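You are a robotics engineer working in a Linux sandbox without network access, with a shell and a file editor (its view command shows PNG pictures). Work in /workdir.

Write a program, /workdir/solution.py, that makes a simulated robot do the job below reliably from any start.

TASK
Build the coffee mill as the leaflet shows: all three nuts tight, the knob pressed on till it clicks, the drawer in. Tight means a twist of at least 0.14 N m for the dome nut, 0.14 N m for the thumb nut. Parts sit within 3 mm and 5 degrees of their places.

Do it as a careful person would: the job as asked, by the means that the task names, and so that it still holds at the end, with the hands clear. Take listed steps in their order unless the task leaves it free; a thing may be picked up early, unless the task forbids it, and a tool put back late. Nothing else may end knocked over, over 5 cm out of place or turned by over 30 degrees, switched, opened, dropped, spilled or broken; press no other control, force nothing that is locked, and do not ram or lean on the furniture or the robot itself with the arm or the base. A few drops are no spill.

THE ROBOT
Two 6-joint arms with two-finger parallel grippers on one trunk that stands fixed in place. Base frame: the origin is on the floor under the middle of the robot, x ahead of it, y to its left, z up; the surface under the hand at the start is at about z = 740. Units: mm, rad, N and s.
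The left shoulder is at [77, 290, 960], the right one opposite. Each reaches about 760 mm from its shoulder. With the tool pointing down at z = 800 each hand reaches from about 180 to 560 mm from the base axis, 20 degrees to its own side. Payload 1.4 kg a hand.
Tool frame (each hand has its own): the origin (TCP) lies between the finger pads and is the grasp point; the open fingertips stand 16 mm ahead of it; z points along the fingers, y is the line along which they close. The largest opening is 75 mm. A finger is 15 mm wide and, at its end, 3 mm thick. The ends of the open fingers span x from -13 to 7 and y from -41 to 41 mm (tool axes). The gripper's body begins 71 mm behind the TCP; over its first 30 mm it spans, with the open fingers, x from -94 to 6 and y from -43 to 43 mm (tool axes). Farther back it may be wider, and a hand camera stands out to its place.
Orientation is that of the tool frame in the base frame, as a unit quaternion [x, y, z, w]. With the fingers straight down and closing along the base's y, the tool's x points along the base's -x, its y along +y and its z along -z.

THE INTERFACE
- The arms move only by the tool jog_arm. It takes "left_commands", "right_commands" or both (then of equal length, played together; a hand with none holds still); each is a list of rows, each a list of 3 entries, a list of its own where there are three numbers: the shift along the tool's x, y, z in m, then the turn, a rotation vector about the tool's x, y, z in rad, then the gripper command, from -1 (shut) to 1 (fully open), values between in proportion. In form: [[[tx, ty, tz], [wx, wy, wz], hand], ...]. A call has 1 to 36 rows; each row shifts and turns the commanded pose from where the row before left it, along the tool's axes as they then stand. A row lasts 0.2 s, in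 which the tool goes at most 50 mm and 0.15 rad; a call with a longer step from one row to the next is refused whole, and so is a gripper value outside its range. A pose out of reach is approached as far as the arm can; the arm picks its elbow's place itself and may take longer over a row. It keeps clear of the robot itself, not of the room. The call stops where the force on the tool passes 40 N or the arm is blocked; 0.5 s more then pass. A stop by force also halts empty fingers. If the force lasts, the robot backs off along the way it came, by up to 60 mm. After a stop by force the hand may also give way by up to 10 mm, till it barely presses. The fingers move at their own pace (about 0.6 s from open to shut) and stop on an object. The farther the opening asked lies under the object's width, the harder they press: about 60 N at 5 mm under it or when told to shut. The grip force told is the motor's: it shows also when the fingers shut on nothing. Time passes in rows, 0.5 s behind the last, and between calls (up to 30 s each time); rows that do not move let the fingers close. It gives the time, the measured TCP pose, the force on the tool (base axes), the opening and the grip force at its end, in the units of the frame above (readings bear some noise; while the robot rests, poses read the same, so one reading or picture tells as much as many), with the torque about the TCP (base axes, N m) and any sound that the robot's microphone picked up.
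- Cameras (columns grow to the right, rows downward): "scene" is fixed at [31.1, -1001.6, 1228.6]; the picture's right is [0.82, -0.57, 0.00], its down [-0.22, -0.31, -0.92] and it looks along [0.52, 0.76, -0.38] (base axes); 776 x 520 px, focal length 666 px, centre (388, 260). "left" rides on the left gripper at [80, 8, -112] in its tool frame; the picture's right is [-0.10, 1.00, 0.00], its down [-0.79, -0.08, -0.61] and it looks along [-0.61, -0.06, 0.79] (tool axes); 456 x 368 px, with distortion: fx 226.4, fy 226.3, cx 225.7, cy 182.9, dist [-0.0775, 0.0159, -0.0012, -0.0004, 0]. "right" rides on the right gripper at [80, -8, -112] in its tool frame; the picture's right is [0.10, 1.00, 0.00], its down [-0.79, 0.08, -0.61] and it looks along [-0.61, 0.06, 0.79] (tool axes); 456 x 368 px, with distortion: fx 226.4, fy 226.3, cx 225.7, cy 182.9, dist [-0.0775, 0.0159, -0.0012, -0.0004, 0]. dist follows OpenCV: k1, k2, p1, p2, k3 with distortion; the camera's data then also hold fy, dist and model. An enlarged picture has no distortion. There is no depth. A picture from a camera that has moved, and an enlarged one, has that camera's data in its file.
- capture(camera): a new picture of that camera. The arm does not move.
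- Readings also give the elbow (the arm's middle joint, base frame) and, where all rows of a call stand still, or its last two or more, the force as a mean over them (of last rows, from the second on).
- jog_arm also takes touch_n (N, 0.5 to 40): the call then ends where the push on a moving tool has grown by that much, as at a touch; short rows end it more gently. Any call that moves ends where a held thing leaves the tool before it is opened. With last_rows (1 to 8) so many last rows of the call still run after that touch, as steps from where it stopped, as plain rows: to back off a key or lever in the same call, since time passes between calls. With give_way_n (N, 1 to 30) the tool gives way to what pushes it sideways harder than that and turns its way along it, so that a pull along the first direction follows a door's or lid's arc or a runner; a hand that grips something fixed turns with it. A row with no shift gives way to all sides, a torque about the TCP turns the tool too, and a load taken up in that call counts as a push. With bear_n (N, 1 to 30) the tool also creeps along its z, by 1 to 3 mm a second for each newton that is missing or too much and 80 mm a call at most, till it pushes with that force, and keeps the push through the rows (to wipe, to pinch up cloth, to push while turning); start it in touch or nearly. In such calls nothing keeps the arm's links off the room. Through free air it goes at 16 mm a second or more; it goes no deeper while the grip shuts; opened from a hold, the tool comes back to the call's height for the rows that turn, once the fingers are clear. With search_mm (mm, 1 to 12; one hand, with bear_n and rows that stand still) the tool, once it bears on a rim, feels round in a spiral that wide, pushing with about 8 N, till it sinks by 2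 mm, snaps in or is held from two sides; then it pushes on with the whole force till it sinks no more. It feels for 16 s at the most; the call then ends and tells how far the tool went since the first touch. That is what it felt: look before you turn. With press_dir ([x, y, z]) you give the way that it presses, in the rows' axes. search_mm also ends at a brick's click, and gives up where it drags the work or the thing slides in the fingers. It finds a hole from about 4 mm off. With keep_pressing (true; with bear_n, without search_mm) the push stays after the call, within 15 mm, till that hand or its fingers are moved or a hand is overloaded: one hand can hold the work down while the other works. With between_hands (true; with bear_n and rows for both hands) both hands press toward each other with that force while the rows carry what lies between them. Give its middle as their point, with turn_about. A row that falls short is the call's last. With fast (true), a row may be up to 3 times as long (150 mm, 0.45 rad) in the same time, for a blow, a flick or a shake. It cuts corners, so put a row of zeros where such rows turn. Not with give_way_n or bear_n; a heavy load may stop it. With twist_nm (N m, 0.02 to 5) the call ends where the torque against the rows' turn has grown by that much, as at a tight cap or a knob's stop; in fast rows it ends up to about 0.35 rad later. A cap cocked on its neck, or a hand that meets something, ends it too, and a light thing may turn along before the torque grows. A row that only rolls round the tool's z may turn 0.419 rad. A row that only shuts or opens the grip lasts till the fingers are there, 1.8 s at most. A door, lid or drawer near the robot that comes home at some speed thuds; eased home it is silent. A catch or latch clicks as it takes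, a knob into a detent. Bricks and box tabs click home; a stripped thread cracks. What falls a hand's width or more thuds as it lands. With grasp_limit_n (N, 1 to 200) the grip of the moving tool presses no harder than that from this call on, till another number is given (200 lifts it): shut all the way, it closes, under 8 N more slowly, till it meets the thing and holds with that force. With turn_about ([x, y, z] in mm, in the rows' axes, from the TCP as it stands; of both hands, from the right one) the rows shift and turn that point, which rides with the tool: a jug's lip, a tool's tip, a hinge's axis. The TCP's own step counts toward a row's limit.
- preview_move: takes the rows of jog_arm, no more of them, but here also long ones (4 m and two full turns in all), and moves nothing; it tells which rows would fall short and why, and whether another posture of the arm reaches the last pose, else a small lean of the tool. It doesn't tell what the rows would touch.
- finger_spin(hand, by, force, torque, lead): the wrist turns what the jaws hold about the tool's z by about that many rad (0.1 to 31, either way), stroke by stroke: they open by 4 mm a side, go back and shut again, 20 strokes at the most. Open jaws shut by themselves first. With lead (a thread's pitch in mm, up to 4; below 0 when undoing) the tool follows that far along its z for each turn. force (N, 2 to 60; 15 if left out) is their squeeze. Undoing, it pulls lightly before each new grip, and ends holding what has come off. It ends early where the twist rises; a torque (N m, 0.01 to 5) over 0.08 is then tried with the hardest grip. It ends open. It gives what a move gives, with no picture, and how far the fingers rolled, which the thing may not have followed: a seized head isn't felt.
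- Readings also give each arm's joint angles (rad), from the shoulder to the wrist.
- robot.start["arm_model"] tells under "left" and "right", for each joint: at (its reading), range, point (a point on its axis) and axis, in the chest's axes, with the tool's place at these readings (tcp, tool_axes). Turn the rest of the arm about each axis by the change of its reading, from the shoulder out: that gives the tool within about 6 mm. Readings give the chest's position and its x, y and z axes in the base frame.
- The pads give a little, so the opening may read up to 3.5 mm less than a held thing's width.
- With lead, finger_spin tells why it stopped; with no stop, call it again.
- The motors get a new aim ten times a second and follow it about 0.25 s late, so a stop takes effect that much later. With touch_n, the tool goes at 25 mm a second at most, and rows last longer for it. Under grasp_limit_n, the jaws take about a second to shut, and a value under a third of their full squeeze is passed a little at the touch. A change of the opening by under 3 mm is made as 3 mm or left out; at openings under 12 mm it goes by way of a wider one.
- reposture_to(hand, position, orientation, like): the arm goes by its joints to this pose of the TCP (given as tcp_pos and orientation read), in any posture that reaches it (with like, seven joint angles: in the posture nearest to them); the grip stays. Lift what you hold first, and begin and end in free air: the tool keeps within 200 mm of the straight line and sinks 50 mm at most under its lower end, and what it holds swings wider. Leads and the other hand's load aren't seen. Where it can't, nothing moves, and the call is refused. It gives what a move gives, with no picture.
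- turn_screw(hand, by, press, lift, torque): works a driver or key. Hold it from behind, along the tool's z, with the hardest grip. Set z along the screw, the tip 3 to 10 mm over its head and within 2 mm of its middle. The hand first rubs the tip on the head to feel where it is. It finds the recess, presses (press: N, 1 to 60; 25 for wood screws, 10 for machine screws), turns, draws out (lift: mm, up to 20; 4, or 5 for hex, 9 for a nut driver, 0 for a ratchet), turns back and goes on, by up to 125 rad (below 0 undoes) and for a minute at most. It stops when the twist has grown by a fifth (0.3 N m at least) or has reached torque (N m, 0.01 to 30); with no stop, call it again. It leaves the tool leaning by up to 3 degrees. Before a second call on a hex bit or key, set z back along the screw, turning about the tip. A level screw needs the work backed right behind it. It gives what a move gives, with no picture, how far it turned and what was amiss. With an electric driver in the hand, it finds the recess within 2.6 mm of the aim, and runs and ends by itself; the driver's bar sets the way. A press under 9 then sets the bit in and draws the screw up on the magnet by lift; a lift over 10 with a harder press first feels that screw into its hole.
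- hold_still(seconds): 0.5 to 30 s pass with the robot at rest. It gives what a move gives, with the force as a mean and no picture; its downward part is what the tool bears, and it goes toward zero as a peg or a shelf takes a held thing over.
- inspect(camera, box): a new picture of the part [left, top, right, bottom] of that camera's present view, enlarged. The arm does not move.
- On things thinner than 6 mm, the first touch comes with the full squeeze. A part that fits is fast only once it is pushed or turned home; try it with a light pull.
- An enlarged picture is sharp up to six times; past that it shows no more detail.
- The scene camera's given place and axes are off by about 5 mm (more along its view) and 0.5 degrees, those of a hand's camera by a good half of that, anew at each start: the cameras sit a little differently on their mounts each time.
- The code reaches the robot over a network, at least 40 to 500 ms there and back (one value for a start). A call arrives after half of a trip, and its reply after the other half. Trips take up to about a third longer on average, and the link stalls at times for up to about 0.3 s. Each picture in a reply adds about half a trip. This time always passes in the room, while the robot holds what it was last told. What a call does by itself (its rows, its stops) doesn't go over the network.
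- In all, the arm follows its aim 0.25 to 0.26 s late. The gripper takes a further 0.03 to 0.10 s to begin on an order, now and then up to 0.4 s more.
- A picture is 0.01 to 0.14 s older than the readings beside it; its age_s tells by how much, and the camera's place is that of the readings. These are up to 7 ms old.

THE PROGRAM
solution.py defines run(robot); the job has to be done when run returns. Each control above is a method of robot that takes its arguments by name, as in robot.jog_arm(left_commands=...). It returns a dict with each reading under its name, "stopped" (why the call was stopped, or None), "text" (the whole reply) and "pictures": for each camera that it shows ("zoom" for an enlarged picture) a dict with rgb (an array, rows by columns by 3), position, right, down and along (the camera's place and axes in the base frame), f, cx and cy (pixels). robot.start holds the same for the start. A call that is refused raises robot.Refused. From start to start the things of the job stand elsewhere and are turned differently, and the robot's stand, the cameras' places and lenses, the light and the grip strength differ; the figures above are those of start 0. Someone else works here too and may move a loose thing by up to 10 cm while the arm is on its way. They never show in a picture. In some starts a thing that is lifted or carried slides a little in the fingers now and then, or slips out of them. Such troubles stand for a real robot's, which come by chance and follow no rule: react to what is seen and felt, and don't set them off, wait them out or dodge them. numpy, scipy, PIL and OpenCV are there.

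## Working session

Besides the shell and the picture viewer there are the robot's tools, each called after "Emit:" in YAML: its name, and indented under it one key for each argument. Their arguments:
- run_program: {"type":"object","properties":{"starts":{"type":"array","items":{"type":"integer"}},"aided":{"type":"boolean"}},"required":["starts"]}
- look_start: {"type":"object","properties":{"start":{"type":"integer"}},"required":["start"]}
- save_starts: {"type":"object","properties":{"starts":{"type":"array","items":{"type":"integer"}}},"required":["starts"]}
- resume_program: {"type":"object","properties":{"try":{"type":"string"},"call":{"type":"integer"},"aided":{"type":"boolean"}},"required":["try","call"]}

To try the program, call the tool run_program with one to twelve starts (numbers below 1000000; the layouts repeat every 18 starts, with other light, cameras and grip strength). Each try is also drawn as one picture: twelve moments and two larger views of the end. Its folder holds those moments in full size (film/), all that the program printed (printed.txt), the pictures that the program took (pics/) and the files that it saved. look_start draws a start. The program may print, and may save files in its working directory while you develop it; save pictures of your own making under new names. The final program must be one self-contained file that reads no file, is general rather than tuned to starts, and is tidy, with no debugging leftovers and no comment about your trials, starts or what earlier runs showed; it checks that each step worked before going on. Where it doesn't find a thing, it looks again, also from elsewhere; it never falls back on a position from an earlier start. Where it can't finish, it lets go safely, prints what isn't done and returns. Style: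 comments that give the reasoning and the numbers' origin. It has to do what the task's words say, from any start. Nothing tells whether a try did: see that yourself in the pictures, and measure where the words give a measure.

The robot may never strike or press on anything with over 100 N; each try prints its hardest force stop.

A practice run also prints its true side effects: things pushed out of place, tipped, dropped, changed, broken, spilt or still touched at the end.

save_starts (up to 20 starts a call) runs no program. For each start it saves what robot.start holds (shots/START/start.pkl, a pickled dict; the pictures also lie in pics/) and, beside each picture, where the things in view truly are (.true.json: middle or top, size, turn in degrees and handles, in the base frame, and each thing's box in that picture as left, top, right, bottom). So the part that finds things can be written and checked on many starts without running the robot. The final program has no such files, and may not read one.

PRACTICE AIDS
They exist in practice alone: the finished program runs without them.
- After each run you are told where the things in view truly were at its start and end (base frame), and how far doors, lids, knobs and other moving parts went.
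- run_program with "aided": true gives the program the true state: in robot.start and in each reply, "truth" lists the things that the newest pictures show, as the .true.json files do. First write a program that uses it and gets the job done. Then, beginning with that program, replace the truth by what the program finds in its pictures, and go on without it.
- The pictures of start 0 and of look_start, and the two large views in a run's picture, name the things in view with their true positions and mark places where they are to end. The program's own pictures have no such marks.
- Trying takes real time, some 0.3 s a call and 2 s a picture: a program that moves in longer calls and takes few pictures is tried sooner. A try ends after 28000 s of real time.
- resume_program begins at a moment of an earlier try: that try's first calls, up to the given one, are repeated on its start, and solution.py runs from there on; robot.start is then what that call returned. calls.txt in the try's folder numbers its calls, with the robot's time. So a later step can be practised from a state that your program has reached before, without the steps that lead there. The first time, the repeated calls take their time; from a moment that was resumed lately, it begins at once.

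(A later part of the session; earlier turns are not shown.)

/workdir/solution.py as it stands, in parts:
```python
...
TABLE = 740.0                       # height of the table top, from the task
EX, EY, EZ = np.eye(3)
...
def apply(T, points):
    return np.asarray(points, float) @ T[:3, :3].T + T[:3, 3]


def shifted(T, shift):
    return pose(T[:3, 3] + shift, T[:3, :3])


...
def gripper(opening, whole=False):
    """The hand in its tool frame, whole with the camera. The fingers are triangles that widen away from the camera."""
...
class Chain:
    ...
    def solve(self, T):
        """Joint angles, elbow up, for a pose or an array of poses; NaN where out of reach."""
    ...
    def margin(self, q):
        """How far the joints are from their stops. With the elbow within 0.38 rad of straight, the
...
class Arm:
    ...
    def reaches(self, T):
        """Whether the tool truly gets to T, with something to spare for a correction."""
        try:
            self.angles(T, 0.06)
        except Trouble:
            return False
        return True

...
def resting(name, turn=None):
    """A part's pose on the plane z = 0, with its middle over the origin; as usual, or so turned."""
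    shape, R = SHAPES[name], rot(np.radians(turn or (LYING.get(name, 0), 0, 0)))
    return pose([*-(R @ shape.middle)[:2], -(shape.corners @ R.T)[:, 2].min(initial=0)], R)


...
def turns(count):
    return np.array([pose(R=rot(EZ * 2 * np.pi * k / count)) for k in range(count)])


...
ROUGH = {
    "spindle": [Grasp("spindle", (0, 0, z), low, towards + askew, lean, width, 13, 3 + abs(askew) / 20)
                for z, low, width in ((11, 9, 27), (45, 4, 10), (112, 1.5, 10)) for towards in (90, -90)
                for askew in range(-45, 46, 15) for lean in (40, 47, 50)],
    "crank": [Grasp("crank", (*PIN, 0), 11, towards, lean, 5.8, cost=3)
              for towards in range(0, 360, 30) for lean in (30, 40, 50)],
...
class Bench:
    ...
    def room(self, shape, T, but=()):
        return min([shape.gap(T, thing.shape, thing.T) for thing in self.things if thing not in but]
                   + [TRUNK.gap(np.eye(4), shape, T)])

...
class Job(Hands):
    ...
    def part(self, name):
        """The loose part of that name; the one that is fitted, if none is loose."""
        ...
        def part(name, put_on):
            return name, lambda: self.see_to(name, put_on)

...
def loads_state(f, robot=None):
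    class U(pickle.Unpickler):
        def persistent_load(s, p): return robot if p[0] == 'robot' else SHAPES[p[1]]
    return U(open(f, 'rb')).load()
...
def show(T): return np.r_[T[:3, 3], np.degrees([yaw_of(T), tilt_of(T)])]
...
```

```bash
cd /workdir && export OMP_NUM_THREADS=1 OPENBLAS_NUM_THREADS=1; (python dev/rp.py runs/048_start104 941 > /tmp/rp104.txt 2>&1 &); time python dev/rp.py runs/048_start101 155; ls cases | grep 048
cat > dev/t80.py <<'E'
import sys; sys.path.insert(0,'/workdir')
from solution import *
job=loads_state('/workdir/cases/048_start101_0155_job.pkl'); th=job.part('spindle'); arm=job.left
print(show(th.T), show(job.part('stand').T), show(job.part('box').T))
places=th.T@turns(24)
spec=[(z,low,towards,askew,lean) for z, low, width in ((11, 9, 27), (45, 4, 10), (112, 1.5, 10)) for towards in (90, -90) for askew in range(-45, 46, 15) for lean in (40, 47, 50)]
for sp,g in zip(spec,ROUGH['spindle']):
    tools=places@g.T; ok=np.abs((places[:,:3,:3]@resting('spindle')[2,:3])[:,2]-1)<0.01
    T=tools[0]; m=[arm.chain.margin(arm.chain.solve(t)) for t in (T,shifted(T,40*EZ))]
    if max(m)>-0.1:
        hand=gripper(g.opening,True); c=apply(T,hand.knots)[:,2]-TABLE
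        print(sp,np.round(m,2),arm.reaches(T),arm.reaches(shifted(T,40*EZ)),'low',c.min().round(1),c[hand.knots[:,2]<-40].min().round(1),'room',round(job.bench.room(hand,T,[th]),1),arm.chain.solve(T))
E
python dev/t80.py
```

```text
044_start39_0048_again_dome_nut.pkl
044_start44_0048_again_thumb_nut.pkl
046_start57_0482_hold_hopper.pkl
046_start59_0481_again_spindle.pkl
046_start68_0488_finder.pkl
046_start69_0048_again_sleeve.pkl
046_start69_0485_finder.pkl
046_start69_0488_again_ring_burr.pkl
048_start101_0155_job.pkl
[701.56 115.27 755.48 114.36  95.  ] [562.5  174.53 740.     0.24   0.  ] [ 366.69  130.32  740.   -164.43    0.  ]
(11, 9, -90, -45, 47) [0.09 0.06] True True low 9.0 16.5 room 3.8 [ 0.25  1.34  0.71  0.28  1.49 -0.07]
(11, 9, -90, -45, 50) [0.24 0.22] True True low 8.7 8.7 room -3.3 [ 0.25  1.29  0.86  0.13  1.49 -0.07]
(11, 9, -90, -30, 47) [0.06 0.03] True True low 9.0 16.5 room 4.1 [0.3  1.36 0.68 0.3  1.72 0.14]
(11, 9, -90, -30, 50) [0.22 0.2 ] True True low 8.7 8.7 room -3.3 [0.3  1.3  0.83 0.15 1.73 0.13]
(11, 9, -90, -15, 50) [ 0.01 -0.01] True True low 8.7 8.7 room 25.6 [0.35 1.39 0.63 0.32 1.96 0.35]
real	1m15.562s
user	1m12.597s
sys	0m0.715s
```

```bash
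cd /workdir && sed -n '/GAVE UP spindle/,$p' runs/048_start101/out.txt | head -50 | cut -c1-210; echo ....; sed -n '/GAVE UP dome/,$p' runs/048_start104/out.txt | cut -c1-190 | head -70
```

```text
!! GAVE UP spindle
[456 1156s] closer dome nut 0.56 [451.34 299.06 740.    -0.54   0.  ] snap 13
[456 1156s] stock
[456 1156s] plan drawer 25 3 relay (np.float64(0.96), 'right', 8, array([ 496.13, -363.74,  740.  ,   -3.18,    0.  ]), '->', array([ 488.  , -308.11,  740.  ,  -30.  ,    0.  ])) cpu 213
[460 1189s] refit drawer 0.53 [ 0.12  0.35  0.    0.    0.   -0.  ] at [ 496.25 -363.4   740.     -3.19    0.  ] snap 14
[475 1216s] shut right [-0.46 -0.16  0.1   0.54  0.53 -0.15] F [ 0.6 -0.1  0. ] w 11.2 
[477 1220s] lifted right [-0.05 -0.02 -4.58  0.11  0.66 -0.07] F [ 2.  -0.1 -1.4] w 11.2 
[483 1233s] down right [ 2.27 -1.51  3.24 -0.25 -0.33 -0.03] F [-2.3 -0.1 -0.5] w 11.2 
[487 1238s] refit drawer 0.68 [-1.55  0.36  0.    0.    0.   -0.44] at [ 489.11 -309.67  740.    -30.29    0.  ] snap 15
[487 1238s] plan drawer 18 3 relay (np.float64(0.99), 'right', 8, array([ 489.11, -309.67,  740.  ,  -30.29,    0.  ]), '->', array([ 532.  , -308.11,  740.  ,   30.  ,    0.  ])) cpu 236
[490 1264s] refit drawer 0.56 [ 0.03 -0.12  0.    0.    0.    0.1 ] at [ 489.14 -309.8   740.    -30.19    0.  ] snap 16
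[496 1277s] shut right [ 0.38 -0.21 -0.36  0.32  0.13 -0.23] F [ 0.5 -0.8 -0.5] w 11.2 
[498 1280s] lifted right [-0.98  0.39 -3.13  0.11  0.43 -0.01] F [-0.3 -0.1 -0.7] w 11.2 
[503 1295s] down right [ 1.84 -0.57  2.39  0.07 -0.36 -0.07] F [ 0.3 -0.2 -0.6] w 11.2 
[507 1300s] refit drawer 0.59 [-0.51 -0.6   0.    0.    0.   -0.82] at [ 534.28 -309.14  740.     29.41    0.  ] snap 17
[507 1300s] plan drawer 20 3 relay (np.float64(1.01), 'right', 8, array([ 534.28, -309.14,  740.  ,   29.41,    0.  ]), '->', array([ 488.  , -308.11,  740.  ,  -30.  ,    0.  ])) cpu 259
[510 1325s] refit drawer 0.52 [0.15 0.11 0.   0.   0.   0.23] at [ 534.43 -309.03  740.     29.64    0.  ] snap 18
[515 1337s] shut right [-0.46  0.3  -0.2  -0.06  0.28  0.08] F [-0.9  0.2  0.3] w 11.2 
[517 1340s] lifted right [-1.8   0.01 -4.27  0.01  0.45  0.01] F [-1.2 -0.7 -1.6] w 11.2 
[521 1353s] down right [ 1.07 -0.81  1.17 -0.03 -0.27  0.04] F [-0.5  0.1 -0.5] w 11.2 
[525 1358s] refit drawer 0.68 [-0.68 -0.35  0.    0.    0.   -0.18] at [ 488.43 -309.31  740.    -30.26    0.  ] snap 19
[525 1358s] plan drawer 18 3 relay (np.float64(0.99), 'right', 8, array([ 488.43, -309.31,  740.  ,  -30.26,    0.  ]), '->', array([ 532.  , -308.11,  740.  ,   30.  ,    0.  ])) cpu 283
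[528 1385s] refit drawer 0.52 [-0.14 -0.07  0.    0.    0.    0.  ] at [ 488.29 -309.39  740.    -30.26    0.  ] snap 20
[537 1402s] shut right [ 0.06  0.04  0.57  0.12 -0.09  0.07] F [ 0.8  0.2 -0.2] w 11.2 
[539 1406s] lifted right [ 0.84 -0.17 -2.01  0.01  0.18 -0.04] F [ 1.1  0.  -2. ] w 11.2 
[543 1419s] down right [ 2.24 -0.67  2.14 -0.06 -0.62 -0.1 ] F [-2.3  0.  -0.1] w 11.2 
[547 1424s] refit drawer 0.62 [ 0.47  0.36  0.    0.    0.   -0.31] at [ 535.22 -308.58  740.     29.62    0.  ] snap 21
[547 1424s] plan drawer 20 3 relay (np.float64(1.02), 'right', 8, array([ 535.22, -308.58,  740.  ,   29.62,    0.  ]), '->', array([ 488.  , -308.11,  740.  ,  -30.  ,    0.  ])) cpu 301
[550 1444s] refit drawer 0.52 [0.19 0.06 0.   0.   0.   0.13] at [ 535.41 -308.52  740.     29.75    0.  ] snap 22
[553 1453s] shut right [ 0.07  0.12  0.67  0.15  0.17 -0.13] F [1.4 0.4 1.6] w 11.2 
[555 1456s] lifted right [-0.33  0.06 -2.06 -0.03  0.19  0.02] F [-2.2  0.4 -1.4] w 11.2 
[559 1469s] down right [-0.23  0.61  1.02  0.1   0.13  0.15] F [ 2.  -0.4  0.6] w 11.2 
[563 1474s] refit drawer 0.66 [-0.63  0.71  0.    0.    0.    0.02] at [ 487.03 -306.77  740.    -29.85    0.  ] snap 23
[563 1474s] plan drawer 18 3 relay (np.float64(0.99), 'right', 8, array([ 487.03, -306.77,  740.  ,  -29.85,    0.  ]), '->', array([ 532.  , -308.11,  740.  ,   30.  ,    0.  ])) cpu 324
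[566 1500s] refit drawer 0.57 [-0.15 -0.09  0.    0.    0.   -0.06] at [ 486.88 -306.87  740.    -29.91    0.  ] snap 24
[571 1511s] shut right [ 0.5  -0.01 -0.12  0.08 -0.25 -0.06] F [ 0.3 -0.3 -0.4] w 11.2 
[573 1515s] lifted right [-0.5   0.13 -0.89  0.01 -0.02  0.  ] F [ 0.  -0.1 -2.1] w 11.2 
[577 1527s] down right [-0.4  -0.44 -0.03  0.03  0.2  -0.04] F [-2.4 -0.3 -0.3] w 11.2 
[581 1532s] refit drawer 0.63 [-0.25  0.09  0.    0.    0.   -0.36] at [ 531.4  -308.44  740.     29.71    0.  ] snap 25
[581 1532s] plan drawer 20 3 relay (np.float64(1.0), 'right', 8, array([ 531.4 , -308.44,  740.  ,   29.71,    0.  ]), '->', array([ 488.  , -308.11,  740.  ,  -30.  ,    0.  ])) cpu 345
[584 1556s] refit drawer 0.53 [0.17 0.07 0.   0.   0.   0.18] at [ 531.57 -308.36  740.     29.89    0.  ] snap 26
[602 1590s] shut right [-0.89 -0.1  -1.06 -0.12 -0.27  0.06] F [-0.9 -0.3 -0.8] w 11.2 
[604 1593s] lifted right [-7.39 -0.01 -7.7   0.    1.45  0.03] F [ 1.9 -0.4 -1.6] w 11.2 
[613 1615s] down right [-2.93  0.31  1.7   0.05  0.34  0.02] F [0. 0. 0.] w 11.2 
[617 1620s] refit drawer 0.68 [ 0.02 -0.08  0.    0.    0.   -0.13] at [ 484.68 -307.84  740.    -30.19    0.  ] snap 27
[617 1620s] plan drawer 18 3 relay (np.float64(0.99), 'right', 8, array([ 484.68, -307.84,  740.  ,  -30.19,    0.  ]), '->', array([ 532.  , -308.11,  740.  ,   30.  ,    0.  ])) cpu 371
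[620 1648s] refit drawer 0.55 [-0.02 -0.15  0.    0.    0.    0.06] at [ 484.66 -307.99  740.    -30.14    0.  ] snap 28
[625 1660s] shut right [ 0.68 -0.15 -0.21 -0.27 -0.29  0.12] F [1.3 0.2 0.1] w 11.2 
[627 1664s] lifted right [-2.89  0.6  -1.62  0.07  0.42  0.03] F [ 0.6  0.2 -1.9] w 11.2 
[631 1676s] down right [-1.48  0.27  0.82  0.01  0.48  0.05] F [ 0.3 -1.   1.1] w 11.2 
....
!! GAVE UP dome nut
[1226 2664s] stock
[1226 2664s] plan drawer 14 6 relay (np.float64(2.47), 'right', 5, array([ 553.65, -186.43,  740.  ,  -90.93,    0.  ]), '->', array([420., -76., 740., 180.,   0.])) cpu 385
[1229 2694s] refit drawer 0.42 [ 0.32 -0.13  0.    0.    0.    0.12] at [ 553.97 -186.55  740.    -90.81    0.  ] snap 149
[1235 2706s] shut right [-0.06  0.66 -0.79  0.1  -0.11  0.05] F [-0.8 -1.2  0.1] w 11.3 
[1237 2710s] lifted right [-3.48 -0.35 -8.91 -0.12  0.59  0.03] F [ 0.3 -0.3 -1.1] w 11.3 
[1244 2729s] down right [-0.93 -0.85  0.22 -0.14  0.19  0.06] F [0.7 0.2 0.7] w 11.3 
[1248 2735s] refit drawer 0.55 [ 1.95 -0.06  0.    0.    0.    0.32] at [ 420.63  -76.7   740.   -179.73    0.  ] snap 150
[1248 2735s] plan drawer 28 6 direct (np.float64(1.32), 'left', 5, array([ 420.63,  -76.7 ,  740.  , -179.73,    0.  ]), '->', array([ 376.91,  233.04,  754.5 , -160.09,    0.  ])) cpu 386
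[1252 2748s] refit drawer 0.53 [ 0.07 -0.15  0.    0.    0.   -0.13] at [ 420.7   -76.85  740.   -179.87    0.  ] snap 151
[1271 2781s] shut left [-0.42  1.02 -4.84  0.14  0.47  0.  ] F [ 0.5 -0.6  0.1] w 11.3 
[1273 2785s] lifted left [ -2.37   2.28 -13.24   0.92   0.77  -0.05] F [ 1.2 -1.4 -1.6] w 11.3 
[1279 2812s] located [True, True]
[1281 2812s] refit box 0.57 [ 0.26 -0.6   0.    0.    0.   -0.03] at [ 413.88  131.09  740.   -160.12    0.  ] snap 152
[1283 2812s] located [True, True]
[1285 2812s] refit drawer 0.55 [-0.91 -0.15 -0.77  0.33  0.14  0.19] at [ 341.3   335.09  774.9  -160.12    0.62] snap 154
[1285 2812s] refit drawer 0.55 [-0.03  0.01  0.03  0.03 -0.01  0.02] at [ 341.27  335.1   774.93 -160.1     0.62] snap 156
[1288 2821s] located [True, True]
[1290 2821s] refit drawer 0.55 [ 0.67 -0.28 -0.13 -0.12 -0.19 -0.26] at [ 348.22  318.3   756.98 -160.2     0.08] snap 158
[1290 2821s] refit drawer 0.56 [ 0.04 -0.02 -0.03 -0.01 -0.02 -0.02] at [ 348.26  318.28  756.96 -160.22    0.05] snap 160
[1298 2838s] before left [ 4.33  1.35  1.2   0.02 -0.71  0.29] F [-1.5  0.3  2. ] w 11.3 
[1320 2869s] stuck left [1.96 5.52 1.95 0.36 0.32 0.07] F [-1.9  2.3  6.7] w 11.3 
[1321 2873s] drawer left [ 2.36  4.46  3.17  1.7   0.28 -0.12] F [-3.7  3.6  6.2] w 11.3 
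[1324 2875s] located [True, True]
[1326 2875s] refit box 0.5 [0.11 0.89 0.   0.   0.   0.18] at [ 413.99  131.98  740.   -159.94    0.  ] snap 162
[1328 2875s] located [True, True]
[1330 2875s] refit drawer 0.49 [-0.57  0.17  1.16  0.03 -0.1   0.18] at [ 347.33  319.53  757.77 -159.99    0.6 ] snap 164
[1330 2875s] refit drawer 0.5 [-0.04  0.02  0.02  0.01 -0.02  0.02] at [ 347.3   319.55  757.79 -159.97    0.63] snap 166
[1333 2884s] located [True, True]
[1335 2884s] refit drawer 0.52 [ 0.46 -0.15 -0.6  -0.18 -0.01 -0.16] at [ 350.86  317.12  757.15 -159.66    0.63] snap 168
[1335 2884s] refit drawer 0.52 [ 0.04 -0.02 -0.03 -0.01  0.01 -0.02] at [ 350.91  317.1   757.11 -159.67    0.62] snap 170
[1343 2902s] before left [ 3.88  1.61  2.03  0.22 -0.82  0.31] F [-2.9  1.   6. ] w 11.3 
[1365 2933s] stuck left [ 3.81  4.9   1.61 -0.53 -0.08  0.18] F [-0.4  3.1  8.8] w 11.3 
[1366 2937s] drawer left [ 3.29  3.64  3.95  1.58  0.13 -0.15] F [-1.8  2.7  6.8] w 11.3 
[1369 2939s] located [True, True]
[1371 2939s] refit box 0.58 [-0.15 -0.09  0.    0.    0.   -0.05] at [ 413.84  131.89  740.   -159.99    0.  ] snap 172
[1373 2939s] located [True, True]
[1375 2939s] refit drawer 0.4 [-0.06  0.12  0.76  0.17 -0.11  0.08] at [ 349.87  320.25  757.49 -159.89    0.95] snap 174
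[1375 2939s] refit drawer 0.4 [-0.04 -0.   -0.02 -0.04  0.04  0.01] at [ 349.83  320.25  757.46 -159.88    0.89] snap 176
[1378 2948s] located [True, True]
[1380 2948s] refit drawer 0.53 [ 0.33 -0.19 -0.81 -0.2  -0.21 -0.14] at [ 350.63  319.11  756.58 -159.45    0.74] snap 178
[1380 2948s] refit drawer 0.53 [ 0.04 -0.01 -0.02 -0.01 -0.02 -0.01] at [ 350.66  319.1   756.55 -159.47    0.75] snap 180
[1388 2966s] before left [ 6.08  0.    2.16  0.04 -1.03  0.13] F [0.8 0.7 1.7] w 11.3 
[1403 2993s] stuck left [ 3.67  6.07  1.01  0.41 -1.06  0.59] F [-2.7  3.3  6.2] w 11.3 
[1404 2997s] drawer left [ 1.96  3.36  4.36  1.69  0.51 -0.18] F [-2.5  2.5  5.9] w 11.3 
[1405 2999s] !! TROUBLE the drawer does not go in @ set_drawer | 
[1411 3017s] down left [-1.45 -0.94 -0.75 -0.37  0.15  0.18] F [0.2 0.3 0.3] w 11.3 
[1415 3022s] refit drawer 0.62 [ 0.21 -0.34  0.    0.    0.    0.18] at [ 396.6   456.84  740.   -149.93    0.  ] snap 182
[1462 3119s] stock
[1462 3119s] plan drawer 25 6 direct (np.float64(1.02), 'left', 12, array([ 396.3 ,  456.69,  740.  , -149.99,    0.  ]), '->', array([ 376.98,  232.77,  754.5 , -160.14,    0.  ])) cpu 420
[1465 3143s] refit drawer 0.59 [ 0.1  -0.13  0.    0.    0.    0.09] at [ 396.4   456.57  740.   -149.9     0.  ] snap 183
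[1472 3157s] shut left [-0.43  0.62 -0.86  0.36 -0.09  0.08] F [0.9 1.3 0. ] w 11.3 
[1474 3160s] lifted left [-0.43  0.86 -3.46  0.1   0.44  0.07] F [ 0.8  0.8 -0.3] w 11.3 
[1478 3171s] located [True, True]
[1480 3171s] refit box 0.57 [0.69 0.05 0.   0.   0.   0.06] at [ 414.29  131.43  740.   -160.08    0.  ] snap 184
[1482 3171s] located [True, True]
[1484 3171s] refit drawer 0.5 [-0.29  0.57  0.29  0.59  0.97  0.32] at [ 337.51  336.23  775.74 -159.52    1.98] snap 186
[1484 3171s] refit drawer 0.49 [ 0.    0.09  0.26  0.17 -0.04  0.  ] at [ 337.51  336.33  776.   -159.51    2.02] snap 188
[1487 3180s] located [True, True]
[1489 3180s] refit drawer 0.5 [ 0.16 -0.24 -0.14  0.03  0.02 -0.11] at [ 341.78  316.85  758.75 -160.21    1.23] snap 190
[1489 3180s] refit drawer 0.5 [ 0.02 -0.03  0.05  0.04  0.01 -0.01] at [ 341.79  316.82  758.8  -160.21    1.25] snap 192
[1497 3198s] before left [-3.96  1.01  3.7  -0.07  0.8  -0.23] F [-1.3  1.   1.7] w 11.3 
[1537 3254s] stuck left [-4.27  4.56  1.8  -0.79  0.62  0.21] F [-0.4  1.   3.6] w 11.3 
[1538 3258s] drawer left [-3.5   2.22  3.76  0.66  1.09 -0.09] F [-1.9  2.8  3.2] w 11.3 
[1541 3260s] located [True, True]
[1543 3260s] refit box 0.55 [-0.09  0.26  0.    0.    0.   -0.08] at [ 414.2   131.68  740.   -160.16    0.  ] snap 194
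[1545 3260s] located [True, True]
[1547 3260s] refit drawer 0.51 [ 0.12 -0.59 -0.63 -0.82  0.04 -0.04] at [ 344.29  317.47  756.05 -160.13    1.43] snap 196
[1547 3260s] refit drawer 0.52 [-0.   -0.11 -0.21 -0.2   0.1  -0.03] at [ 344.28  317.36  755.84 -160.17    1.66] snap 198
[1550 3268s] located [True, True]
```

```bash
cd /workdir && for s in 90 91 93 94 96 100 103 105 106; do echo "--- $s"; sed -n '/checkpoint knob/,$p' runs/048_start$s/out.txt | grep -v 'located\|refit\|checkpoint\|lifted\|down ' | sed 's/np.float64//; s/array//g' | cut -c1-150; done
```

```text
--- 90
[1214 1943s] plan drawer 20 5 relay ((1.93), 'right', 24, ([ 437.84, -356.05,  740.  ,  -60.21,    0.  ]), '->', ([ 368.  ,  -51.89,  740.  , -150.  ,
[1230 1969s] shut right [-1.18  0.13 -1.24 -0.2   0.32  0.08] F [ 0.2 -0.3  0.6] w 3.2 
[1241 1989s] plan drawer 43 5 direct ((1.16), 'left', 12, ([ 368.29,  -52.73,  740.  , -149.62,    0.  ]), '->', ([ 356.11,  246.48,  754.5 , -161.27,
[1250 2010s] shut left [ 0.46 -0.03  0.88  0.09 -0.38  0.19] F [-0.9 -0.6 -0.3] w 11.2 
[1277 2057s] before left [ 0.01  0.34 -0.18  0.03 -0.05 -0.02] F [-0.2 -0.2 -0.2] w 11.2 
[1283 2063s] drawer left [-0.98  0.6  -2.23 -0.77  0.01  0.03] F [-0.5  0.1 -1. ] w 11.2 
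[1284 2066s] drawer left [-1.36 -0.86 -0.24 -0.54 -0.05  0.03] F [-2.6 -0.2 -0.5] w 11.2 
[1285 2068s] drawer left [ 0.1  -2.24 -0.22 -0.42 -0.26  0.29] F [-1.2 -0.1 -1.1] w 11.2 
[1286 2070s] drawer left [ 0.43 -1.66  0.54 -0.29 -0.13  0.02] F [ 0.1  0.7 -1.1] w 11.2 
[1293 2074s] drawer at [  -0.61 -106.33   12.29    0.08    0.  ]
[1300 2093s] pushed left [-1.53  7.38 -0.45 -0.38  0.05  0.47] F [0.1 0.5 0.2] w 0.0 
[1301 2096s] pushed left [ 0.01  3.26 -2.36  1.26  0.71  1.3 ] F [-0.9  2.8  0.3] w 0.0 
[1307 2102s] drawer at [ -0.48 -68.8   12.52   0.13   0.  ]
== end 2110.8
--- 91
[1182 2002s] plan drawer 10 3 relay ((1.85), 'right', 36, ([ 616.24, -264.17,  740.  ,  115.44,    0.  ]), '->', ([360., -76., 740., 180.,   0.])) cpu
[1205 2037s] shut right [-0.38  0.02 -1.5  -0.25  0.13  0.06] F [-0.1 -0.4  1.4] w 3.3 
[1216 2057s] plan drawer 29 3 direct ((1.15), 'left', 4, ([ 359.48,  -77.62,  740.  , -179.52,    0.  ]), '->', ([ 335.53,  237.69,  754.5 , -162.94, 
[1225 2077s] shut left [ 0.08 -0.21  0.84 -0.04 -0.04  0.05] F [-0.2 -0.1  1.2] w 11.2 
[1248 2117s] before left [-0.33 -0.16 -0.59 -0.22  0.01  0.06] F [-0.7 -0.1 -1.4] w 11.2 
[1257 2127s] drawer left [-0.13  0.35 -1.7  -0.96 -0.3   0.22] F [-0.2  0.3 -0.4] w 11.2 
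[1258 2129s] drawer left [-0.76 -0.06 -1.   -0.18 -0.13 -0.26] F [-0.9  0.4 -0.8] w 11.2 
[1259 2131s] drawer left [-0.59  0.35 -0.64 -0.17 -0.12 -0.04] F [-0.9  1.  -0.3] w 11.2 
[1260 2134s] drawer left [-0.1   0.41 -0.52 -0.23 -0.15  0.03] F [-0.3  0.4 -0.6] w 11.2 
[1267 2138s] drawer at [   0.05 -108.31   11.74    0.18    0.  ]
[1273 2156s] pushed left [-0.85  6.16  0.89 -0.22 -0.02  0.15] F [-0.7  0.5 -0.4] w 0.0 
[1274 2159s] pushed left [-0.29  2.29 -1.29  1.51  0.86  1.06] F [-0.2  2.6  0.4] w 0.0 
[1280 2166s] drawer at [  0.05 -72.07  11.74   0.18   0.  ]
[1280 2166s] !! TROUBLE the drawer is not shut @ shut_drawer | 
[1327 2247s] stock
[1332 2271s] pushed left [ 0.88  4.17  1.96 -0.37 -0.14  0.19] F [-0.3  0.2 -0.5] w 0.0 
[1333 2274s] pushed left [-0.61  1.88 -1.66  1.74  1.15  1.07] F [-0.8  3.  -0.3] w 0.0 
[1339 2280s] drawer at [  0.2  -68.97  12.23   0.09   0.  ]
== end 2289.3
--- 93
[1351 2140s] plan drawer 12 6 relay ((2.17), 'right', 29, ([ 572.88, -469.75,  740.  ,   39.79,    0.  ]), '->', ([390., -46., 740., 180.,   0.])) cpu
[1361 2161s] shut right [ 0.3   0.02  1.04  0.01 -0.36 -0.11] F [ 1.3 -1.3  0. ] w 3.1 
[1372 2185s] plan drawer 31 6 direct ((1.11), 'left', 4, ([ 389.22,  -46.5 ,  740.  , -179.77,    0.  ]), '->', ([ 359.68,  238.27,  754.5 , -161.92, 
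[1385 2211s] shut left [ 0.05 -0.03 -0.44 -0.2   0.16  0.09] F [-0.4  0.8 -0.5] w 11.2 
[1407 2250s] before left [ 0.13  0.03  0.23  0.04 -0.05 -0.03] F [-1.  -0.5 -1.2] w 11.2 
[1418 2261s] stuck left [-1.24  3.03 -1.09  0.19  0.17 -0.16] F [-0.3  0.9 -0.9] w 11.2 
[1419 2264s] drawer left [-0.73  2.06  2.6   1.36  0.43 -0.4 ] F [-0.1  0.8 -1.2] w 11.2 
[1436 2274s] before left [-0.45 -0.15  0.77  0.4   0.2  -0.02] F [ 1.8 -0.1 -1.6] w 11.2 
[1444 2282s] drawer left [-0.05  0.36 -2.2  -1.02 -0.11  0.19] F [-0.5 -0.1 -0.3] w 11.2 
[1445 2284s] drawer left [ 0.67 -0.74  2.33  0.04  0.16  0.2 ] F [-1.8  0.6 -2. ] w 11.2 
[1446 2286s] drawer left [ 0.21 -0.27  2.18  0.   -0.02  0.12] F [-1.5  0.4 -2.4] w 11.2 
[1447 2289s] drawer left [-1.1  -0.34  2.1   0.21  0.11  0.09] F [-0.5  0.  -1.9] w 11.2 
[1454 2293s] drawer at [   1.05 -108.71   11.69    0.32    0.  ]
[1462 2313s] pushed left [ 0.45  6.08  2.34 -0.12 -0.34  0.2 ] F [-1.1 -0.4  0.6] w 0.0 
[1463 2316s] pushed left [-1.36  2.   -0.71  1.36  0.96  1.  ] F [ 0.1  2.8 -0.2] w 0.0 
[1469 2322s] drawer at [  0.3  -69.29  12.2    0.09   0.  ]
== end 2330.4
--- 94
[1289 2460s] plan drawer 28 3 direct ((1.19), 'left', 12, ([277.9 , 533.02, 740.  , -29.43,   0.  ]), '->', ([ 329.07,  219.67,  754.5 , -166.2 ,    0
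[1299 2484s] shut left [ 0.12 -1.04 -0.15 -0.    0.03  0.04] F [-0.6 -0.7 -0.5] w 11.2 
[1319 2520s] before left [ 0.48  0.44  0.28  0.21  0.07 -0.07] F [ 1.2  0.3 -0.5] w 11.2 
[1330 2534s] drawer left [ 0.15  0.59  0.08 -0.05  0.06  0.07] F [ 0.2 -0.2 -0.6] w 11.2 
[1331 2536s] drawer left [ 0.67  2.1   0.88  0.22 -0.13  0.06] F [-1.   0.9 -1.3] w 11.2 
[1332 2539s] drawer left [-0.93  0.75 -0.05  0.24  0.21  0.02] F [-0.8  0.  -0.3] w 11.2 
[1333 2542s] drawer left [ 0.9  -0.28 -0.36  0.23 -0.07  0.03] F [-1.1 -0.4 -1.3] w 11.2 
[1340 2547s] drawer at [  -0.78 -107.09   12.16   -0.09    0.  ]
[1347 2569s] pushed left [-0.28  7.84  0.34 -0.14 -0.27  0.09] F [-0.2  0.9 -0.6] w 0.0 
[1348 2572s] pushed left [ 0.33  2.47 -1.1   1.37  0.49  1.03] F [-1.2  3.4 -0.4] w 0.0 
[1354 2578s] drawer at [  0.41 -69.75  12.31  -0.47   0.  ]
== end 2590.0
--- 96
[1135 1899s] plan drawer 18 4 relay ((1.96), 'right', 12, ([ 500.57, -332.02,  740.  ,  -74.58,    0.  ]), '->', ([ 398.  ,  -51.89,  740.  , -150.  ,
[1142 1917s] shut right [-0.86  0.08  0.76 -0.21 -0.07  0.03] F [-1.1  0.3  0.4] w 11.2 
[1152 1936s] plan drawer 39 4 direct ((1.15), 'left', 4, ([ 398.37,  -52.36,  740.  , -149.91,    0.  ]), '->', ([ 342.15,  230.66,  754.5 , -166.26, 
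[1160 1956s] shut left [ 0.36  0.58 -0.31 -0.16 -0.18 -0.2 ] F [-1.8  1.2  0.2] w 11.2 
[1180 1989s] before left [ 0.05 -0.02 -0.97 -0.45 -0.23 -0.04] F [ 0.4 -0.1 -1.2] w 11.2 
[1190 2000s] stuck left [-2.48  4.24 -2.01 -0.64  0.21  0.09] F [-0.8  3.  -2.3] w 11.2 
[1191 2004s] drawer left [-1.24  2.72 -0.17  1.51  0.48 -0.92] F [-2.2  2.1 -1.3] w 11.2 
[1213 2021s] before left [-0.08 -1.34  0.19 -0.36 -0.11  0.07] F [ 0.   0.5 -1.4] w 11.2 
[1217 2025s] drawer left [-0.92  0.13 -0.48 -0.37  0.07  0.11] F [-0.9  0.6 -0.9] w 11.2 
[1218 2028s] drawer left [-0.47 -0.14 -0.17 -0.37 -0.07  0.21] F [-0.6  0.4 -1.3] w 11.2 
[1219 2030s] drawer left [-0.63 -0.86  0.5  -0.36  0.09  0.36] F [-0.5 -0.4 -1. ] w 11.2 
[1220 2033s] drawer left [-0.93 -0.77  0.49 -0.44 -0.15  0.57] F [-0.8  0.4 -1.3] w 11.2 
[1227 2037s] drawer at [   0.58 -106.68   11.79    0.3     0.  ]
[1234 2057s] pushed left [-2.2   6.53  2.43 -0.46  0.03  0.39] F [-0.8  0.1  0.2] w 0.0 
[1235 2060s] pushed left [ 0.16  0.88 -1.23  1.07  0.63  1.17] F [-0.3  2.4  0.1] w 0.0 
[1241 2066s] drawer at [  1.21 -69.17  12.24   0.03   0.  ]
== end 2075.6
--- 100
[1300 2064s] plan drawer 23 5 relay ((1.92), 'right', 16, ([ 464.87, -285.73,  740.  ,  -94.23,    0.  ]), '->', ([ 398.  ,  -21.89,  740.  , -150.  ,
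[1315 2090s] shut right [-1.94  1.45 -5.4   0.1   0.72  0.06] F [-1.3 -0.2 -0.4] w 3.4 
[1327 2110s] plan drawer 42 5 direct ((1.2), 'left', 12, ([ 398.65,  -22.13,  740.  , -150.1 ,    0.  ]), '->', ([ 358.34,  261.43,  754.5 , -158.65, 
[1337 2131s] shut left [-0.02  0.38  0.35 -0.4   0.36  0.16] F [-0.6  0.3  1. ] w 11.4 
[1365 2177s] before left [ 0.45  0.71 -0.27 -0.37 -0.07  0.28] F [ 0.4 -0.5 -1.4] w 11.4 
[1374 2186s] drawer left [-0.35  0.48 -1.09 -0.85  0.24  0.24] F [ 0.2  0.4 -1.5] w 11.4 
[1375 2188s] drawer left [-1.02  3.72  0.79 -0.05  0.47  0.  ] F [-2.3  0.3 -0.2] w 11.4 
[1376 2191s] drawer left [-0.65  2.28  0.24 -0.05  0.3  -0.11] F [-0.9 -0.1 -2.3] w 11.4 
[1377 2193s] drawer left [-1.2   2.68  0.92 -0.1   0.33  0.07] F [-2.3  0.6 -0.8] w 11.4 
[1384 2197s] drawer at [  -0.66 -109.83   11.29   -0.05    0.  ]
[1391 2216s] pushed left [-1.5   6.95  1.87 -0.14 -0.2   0.22] F [-0.2  0.  -0.8] w 0.0 
[1392 2219s] pushed left [-2.42  2.99 -2.73  1.17  1.19  1.02] F [-1.5  3.   0.6] w 0.0 
[1398 2225s] drawer at [ -0.18 -75.66  11.1   -0.19   0.  ]
[1398 2225s] !! TROUBLE the drawer is not shut @ shut_drawer | 
[1447 2307s] stock
[1453 2330s] pushed left [ 3.51  5.17  4.   -0.41 -1.01  0.  ] F [ 0.3 -0.4 -0.6] w 0.0 
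[1454 2332s] pushed left [ 0.8   2.72 -1.62  1.35  0.85  0.94] F [-1.1  3.7 -0.1] w 0.0 
[1460 2338s] drawer at [ -0.29 -69.3   11.26  -0.13   0.  ]
== end 2347.0
--- 103
[1314 2149s] plan drawer 19 3 relay ((1.9), 'right', 12, ([ 460.52, -324.21,  740.  , -136.44,    0.  ]), '->', ([300., -76., 740., 180.,   0.])) cpu 
[1322 2168s] shut right [ 0.14 -0.56  0.72  0.17 -0.15 -0.26] F [-0.6 -0.2  0.9] w 11.3 
[1332 2184s] plan drawer 21 3 direct ((1.19), 'left', 12, ([299.57, -80.61, 740.  , 179.21,   0.  ]), '->', ([ 317.87,  232.53,  754.5 , -167.06,    0
[1348 2212s] shut left [-0.06 -0.95 -0.18 -0.03  0.03 -0.23] F [-1.2  1.6  0.5] w 11.3 
[1373 2259s] before left [-0.39 -0.4  -0.35 -0.29  0.34  0.17] F [-1.3 -0.7 -1.2] w 11.3 
[1389 2275s] stuck left [-1.13  3.51 -0.39  0.45  0.13  0.01] F [-1.4  1.4 -1.7] w 11.3 
[1390 2279s] drawer left [ 1.43  2.76  0.51  0.73  0.22 -0.62] F [-1.3  1.6 -2. ] w 11.3 
[1410 2291s] before left [-0.38 -0.16 -0.27 -0.05  0.04 -0.09] F [-1.3  0.2 -1.1] w 11.3 
[1430 2312s] stuck left [-0.75  3.69  0.32  0.39  0.03 -0.1 ] F [-1.2  0.7 -1.9] w 11.3 
[1431 2315s] drawer left [ 1.63  2.29  1.71  0.94  0.51 -0.86] F [-0.5  2.8 -1.5] w 11.3 
[1432 2318s] drawer left [ 0.55 19.56  2.52  2.61  0.12 -2.58] F [-0.8  5.6  1.7] w 11.5 
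[1433 2320s] !! TROUBLE the drawer jams @ set_drawer | 
[1488 2414s] stock
[1488 2414s] plan drawer 26 3 direct ((1.11), 'left', 12, ([ 396.3 ,  456.08,  740.  , -150.97,    0.  ]), '->', ([ 317.8 ,  232.83,  754.5 , -167.12,
[1501 2442s] shut left [ 0.5  -0.29 -0.3   0.14  0.57 -0.2 ] F [ 0.1 -0.4  0. ] w 11.3 
[1525 2467s] before left [ 0.88 -0.03  0.01  0.05 -0.1  -0.17] F [-0.1  0.9 -0.8] w 11.3 
[1539 2481s] stuck left [-0.7   3.96 -2.56 -0.6  -0.03  0.09] F [-1.1  1.3 -0.6] w 11.3 
[1540 2485s] drawer left [ 1.3  -4.1  -0.83  0.54  0.11 -0.27] F [-1.7  0.2 -1.1] w 11.3 
[1541 2487s] drawer left [-0.52  2.22 -0.93  0.42  0.09  0.1 ] F [-1.2  0.7 -1.2] w 11.3 
[1542 2489s] drawer left [-0.91  1.07 -0.9   0.22  0.18  0.23] F [-1.4  0.  -1.8] w 11.3 
[1543 2492s] drawer left [-0.06  0.82 -0.34  0.25  0.34  0.24] F [ 0.7 -0.1 -1.4] w 11.3 
[1550 2496s] drawer at [  -0.59 -109.03   12.29    0.3     0.  ]
[1557 2514s] pushed left [ 0.48  6.54  1.44 -0.11 -0.24 -0.05] F [ 0.9  1.  -0.9] w 0.0 
[1558 2517s] pushed left [-1.17  2.3  -2.02  1.67  0.81  0.82] F [-0.8  3.1  0.9] w 0.0 
[1564 2523s] drawer at [ -0.59 -69.05  12.63  -0.33   0.  ]
== end 2531.7
--- 105
[1452 2394s] plan drawer 31 6 relay ((2.7), 'left', 39, ([ 532.82, -193.27,  740.  ,  102.47,    0.  ]), '->', ([420., 434., 740., 180.,   0.])) cpu 2
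[1468 2419s] shut left [ 0.57 -0.74  2.24 -0.27 -0.27 -0.02] F [ 0.6 -1.5  1. ] w 3.0 
[1483 2454s] plan drawer 22 6 direct ((1.1), 'left', 12, ([417.05, 431.62, 740.  , 179.22,   0.  ]), '->', ([ 361.34,  256.06,  754.5 , -158.47,    0.
[1497 2472s] shut left [-0.29  0.14 -0.97 -0.1   0.21 -0.06] F [ 0.  -0.4 -0.6] w 11.3 
[1516 2491s] before left [-0.14  0.2   0.38  0.4  -0.02  0.03] F [ 0.1 -0.3 -1.3] w 11.3 
[1524 2499s] drawer left [-0.78  0.33 -0.92 -0.72 -0.23  0.14] F [-0.6  0.2 -1. ] w 11.3 
[1525 2501s] drawer left [-0.5   1.02 -0.15 -0.11  0.09  0.02] F [-1.1  0.  -0.8] w 11.3 
[1526 2504s] drawer left [ 0.69 -0.02  0.08 -0.18  0.32  0.15] F [ 1.4 -0.7 -0.4] w 11.3 
[1527 2506s] drawer left [-0.78 -1.33 -0.08 -0.09  0.21  0.22] F [-0.8 -0.7  0. ] w 11.3 
[1534 2510s] drawer at [   1.11 -106.3    11.34    0.2     0.  ]
[1541 2528s] pushed left [-2.33  6.89  0.29 -0.08  0.03  0.35] F [ 0.   0.4 -0.4] w 0.0 
[1542 2531s] pushed left [-2.69  2.31 -2.83  1.58  1.2   0.85] F [-0.1  1.7  0.5] w 0.0 
[1548 2537s] drawer at [  0.76 -68.9   11.6   -0.83   0.  ]
== end 2544.8
--- 106
[1111 2081s] plan drawer 30 3 relay ((2.65), 'left', 30, ([ 468.11, -196.87,  740.  ,   29.23,    0.  ]), '->', ([458.11, 442.  , 740.  , 120.  ,   0.
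[1124 2107s] shut left [ 0.38  0.11  0.98 -0.1  -0.24 -0.05] F [ 0.2  0.7 -0.6] w 3.3 
[1138 2140s] plan drawer 28 3 direct ((1.21), 'left', 12, ([457.7 , 442.45, 740.  , 119.51,   0.  ]), '->', ([ 334.97,  234.24,  754.5 , -165.59,    0
[1144 2153s] shut left [ 0.01 -0.64  0.19  0.07 -0.21 -0.02] F [-0.2 -0.2 -0.2] w 11.6 
[1166 2188s] before left [-0.33 -0.19 -0.89 -0.38  0.09  0.18] F [ 0.5 -0.4 -0.3] w 11.2 
[1176 2201s] drawer left [-0.99  0.06 -0.2  -0.17  0.22  0.17] F [-1.2 -1.  -1.5] w 11.2 
[1177 2204s] drawer left [-1.24  0.63 -0.12 -0.12  0.33  0.23] F [-1.6 -0.9 -0.2] w 11.2 
[1178 2206s] drawer left [-1.82  1.42 -0.73 -0.1   0.43  0.09] F [-1.4  0.9 -1.2] w 11.2 
[1179 2209s] drawer left [-0.87  1.08 -0.92 -0.03  0.45  0.05] F [ 0.  -1.1 -0.9] w 11.2 
[1186 2214s] drawer at [   0.57 -109.78   11.27    0.25    0.  ]
[1193 2236s] pushed left [-1.32  6.69  1.04 -0.03 -0.16  0.34] F [ 1.2  1.2 -0.1] w 0.0 
[1194 2239s] pushed left [-1.56  2.75 -2.75  1.61  0.98  1.12] F [-1.6  1.6 -0.3] w 0.0 
[1200 2246s] drawer at [  0.59 -69.54  11.49   0.2    0.  ]
== end 2257.3
```

```bash
cd /workdir && export OMP_NUM_THREADS=1 OPENBLAS_NUM_THREADS=1; for d in runs/048_start*; do echo -n "$(basename $d | cut -c10-) $(stat -c %y $d/out.txt | cut -c12-16); "; done; echo; ls cases | grep 048_start104; cat /tmp/rp104.txt; sed -n '/676 1106s/,+3p' runs/048_start95/out.txt | cut -c1-200; grep -B14 'missed the thumb' runs/048_start95/out.txt | cut -c1-190; sed -n 1,60p src/40_eyes.py
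```

```text
100 03:02; 101 03:21; 103 03:11; 104 03:22; 105 03:05; 106 02:59; 90 02:53; 91 03:02; 93 03:01; 94 03:05; 95 03:21; 96 02:55; 
048_start104_0941_job.pkl
[676 1106s] !! TROUBLE the fingers have missed the thumb nut @ <lambda>>set_thumb_nut>run_down>stroke | 
[730 1207s] closer setting ring 0.73 [395.51 485.27 740.    30.51   0.  ] snap 77
[730 1207s] stock
[732 1213s] located [True]
[644 1057s] twist left [ 1.15  1.41 -5.24  1.24  0.8  17.22] F [-2.6  0.  -0.1] w 18.8 left hand out of reach, approached as far as the arm can: row 1 (row 1: the arm would meet the other ar
[646 1059s] back left [   1.54    1.6    -5.39   -0.14    1.71 -110.8 ] F [-1.5  1.2 -0.2] w 35.8 left hand out of reach, approached as far as the arm can: row 1 (row 1: the arm would meet t
[652 1071s] stroke left [-5.71  3.17  1.56  0.96  1.04 -0.01] F [-3.9  1.6  1.7] w 19.6 left hand out of reach, approached as far as the arm can: row 10 (row 10: the arm would meet the other
[653 1072s] twist left [-5.58  3.35  1.65  1.04  1.01  3.57] F [-2.9  0.9  2.4] w 19.6 left hand out of reach, approached as far as the arm can: row 1 (row 1: the arm would meet the other ar
[654 1073s] twist left [-5.58  3.28  1.65  1.07  0.97  8.1 ] F [-3.   1.4  2.5] w 19.6 left hand out of reach, approached as far as the arm can: row 1 (row 1: the arm would meet the other ar
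[655 1074s] twist left [-5.58  3.28  1.65  1.11  0.93 12.68] F [-3.5  0.6  1.4] w 19.6 left hand out of reach, approached as far as the arm can: row 1 (row 1: the arm would meet the other ar
[656 1074s] twist left [-5.56  3.29  1.68  1.13  0.9  17.03] F [-4.1  1.4  2.2] w 19.6 left hand out of reach, approached as far as the arm can: row 1 (row 1: the arm would meet the other ar
[658 1076s] back left [  -5.94    3.31   -1.25   -0.71    2.08 -113.92] F [-2.3  1.5  0. ] w 35.8 left hand out of reach, approached as far as the arm can: row 1 (row 1: the arm would meet t
[668 1095s] stroke left [-2.17  3.34 -6.19  1.33  1.11 -0.01] F [-2.6  1.8 -0.4] w 18.5 left hand out of reach, approached as far as the arm can: row 10 (row 10: the arm would meet the other
[669 1096s] twist left [-2.16  3.35 -6.19  1.32  1.06  4.37] F [-4.1  1.8  0.7] w 18.5 left hand out of reach, approached as far as the arm can: row 1 (row 1: the arm would meet the other ar
[670 1097s] twist left [-2.07  3.36 -6.18  1.36  0.99  8.84] F [-3.5  2.9  0.3] w 18.5 left hand out of reach, approached as far as the arm can: row 1 (row 1: the arm would meet the other ar
[671 1098s] twist left [-2.02  3.34 -6.16  1.44  0.93 13.41] F [-3.4  2.6  0.3] w 18.5 left hand out of reach, approached as far as the arm can: row 1 (row 1: the arm would meet the other ar
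[672 1099s] twist left [-1.98  3.34 -6.13  1.48  0.88 17.88] F [-4.2  2.4  1.4] w 18.5 left hand out of reach, approached as far as the arm can: row 1 (row 1: the arm would meet the other ar
[674 1101s] back left [  -1.05    1.87   -6.07    0.04    1.95 -110.01] F [-3.2  0.8  0. ] w 36.4 left hand out of reach, approached as far as the arm can: row 1 (row 1: the arm would meet t
[676 1106s] !! TROUBLE the fingers have missed the thumb nut @ <lambda>>set_thumb_nut>run_down>stroke | 


# ---------------------------------------------------------------------------------------------
# Looking
# ---------------------------------------------------------------------------------------------

class Eyes:
    """Takes pictures and puts them into the table's frame."""

    def __init__(self, robot):
        self.robot = robot
        self.map = TableMap()
        self.scene = View(robot.start["pictures"]["scene"])
        self.area = self.map.coarse[12:92:2, 16:-16:2].reshape(-1, 3)      # within the arms' reach
        self.mounted = set()        # the arms whose camera's place has been measured

    def enlarged(self, camera, wide, points, margin=0.0, most=6.0):
        """An enlarged picture round the points, from a camera that hasn't moved since wide."""
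        pixels = wide.project(np.reshape(points, (-1, 3)))
        middle = (pixels.min(0) + pixels.max(0)) / 2
        size = np.ptp(pixels, axis=0) + 2 * margin * wide.scale_at(np.mean(points, 0))
        half = wide.size * np.clip((size / wide.size).max(), 1 / most, 1) / 2
        middle = np.clip(middle, half, wide.size - half)
        box = [int(round(v)) for v in (*(middle - half), *(middle + half))]
        view = View(self.robot.inspect(camera=camera, box=box)["pictures"]["zoom"])
        view.T = wide.T @ inv(wide.given) @ view.given
        if wide.blind.any():
            grid = np.stack(np.meshgrid(*(np.arange(0, n + 3, 4) for n in view.size)), -1)
            covered = sample(wide.blind.astype(np.float32),
                             wide.project(view.eye + 100 * view.rays(grid)))
            view.blind = cv2.warpAffine(covered, np.array([[4.0, 0, 0], [0, 4.0, 0]]),
                                        tuple(map(int, view.size))) > 0.5
        return view

    def hidden_by(self, body):
        """The share of the table that the body hides from the scene camera."""
        return body.hides(np.eye(4), self.area, self.scene.eye).mean()

    def scene_tiles(self, bodies):
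        """Enlarged pictures of all of the table that the scene camera sees past the bodies."""
        self.scene.blind[:] = False
        for body in bodies:
            self.scene.cover(body, np.eye(4))
        area = self.area[self.scene.shows(self.scene.project(self.area), 0)]
        pixels = self.scene.project(area)
        cell = np.floor(3 * (pixels - pixels.min(0)) / (np.ptp(pixels, axis=0) + 1)) @ [1, 3]
        return [self.enlarged("scene", self.scene, area[cell == k], 25, 3.5)
                for k in range(9) if np.sum(cell == k) > 20]

    def capture(self, arm):
        view = View(self.robot.capture(camera=arm.side)["pictures"][arm.side])
        self.place(view, arm, arm.T)
        return view

    @staticmethod
    def place(view, arm, tool):
        view.T, view.blind[:] = tool @ arm.mount, False
        view.cover(gripper(round(arm.width)), tool)

    def look(self, arm):
```

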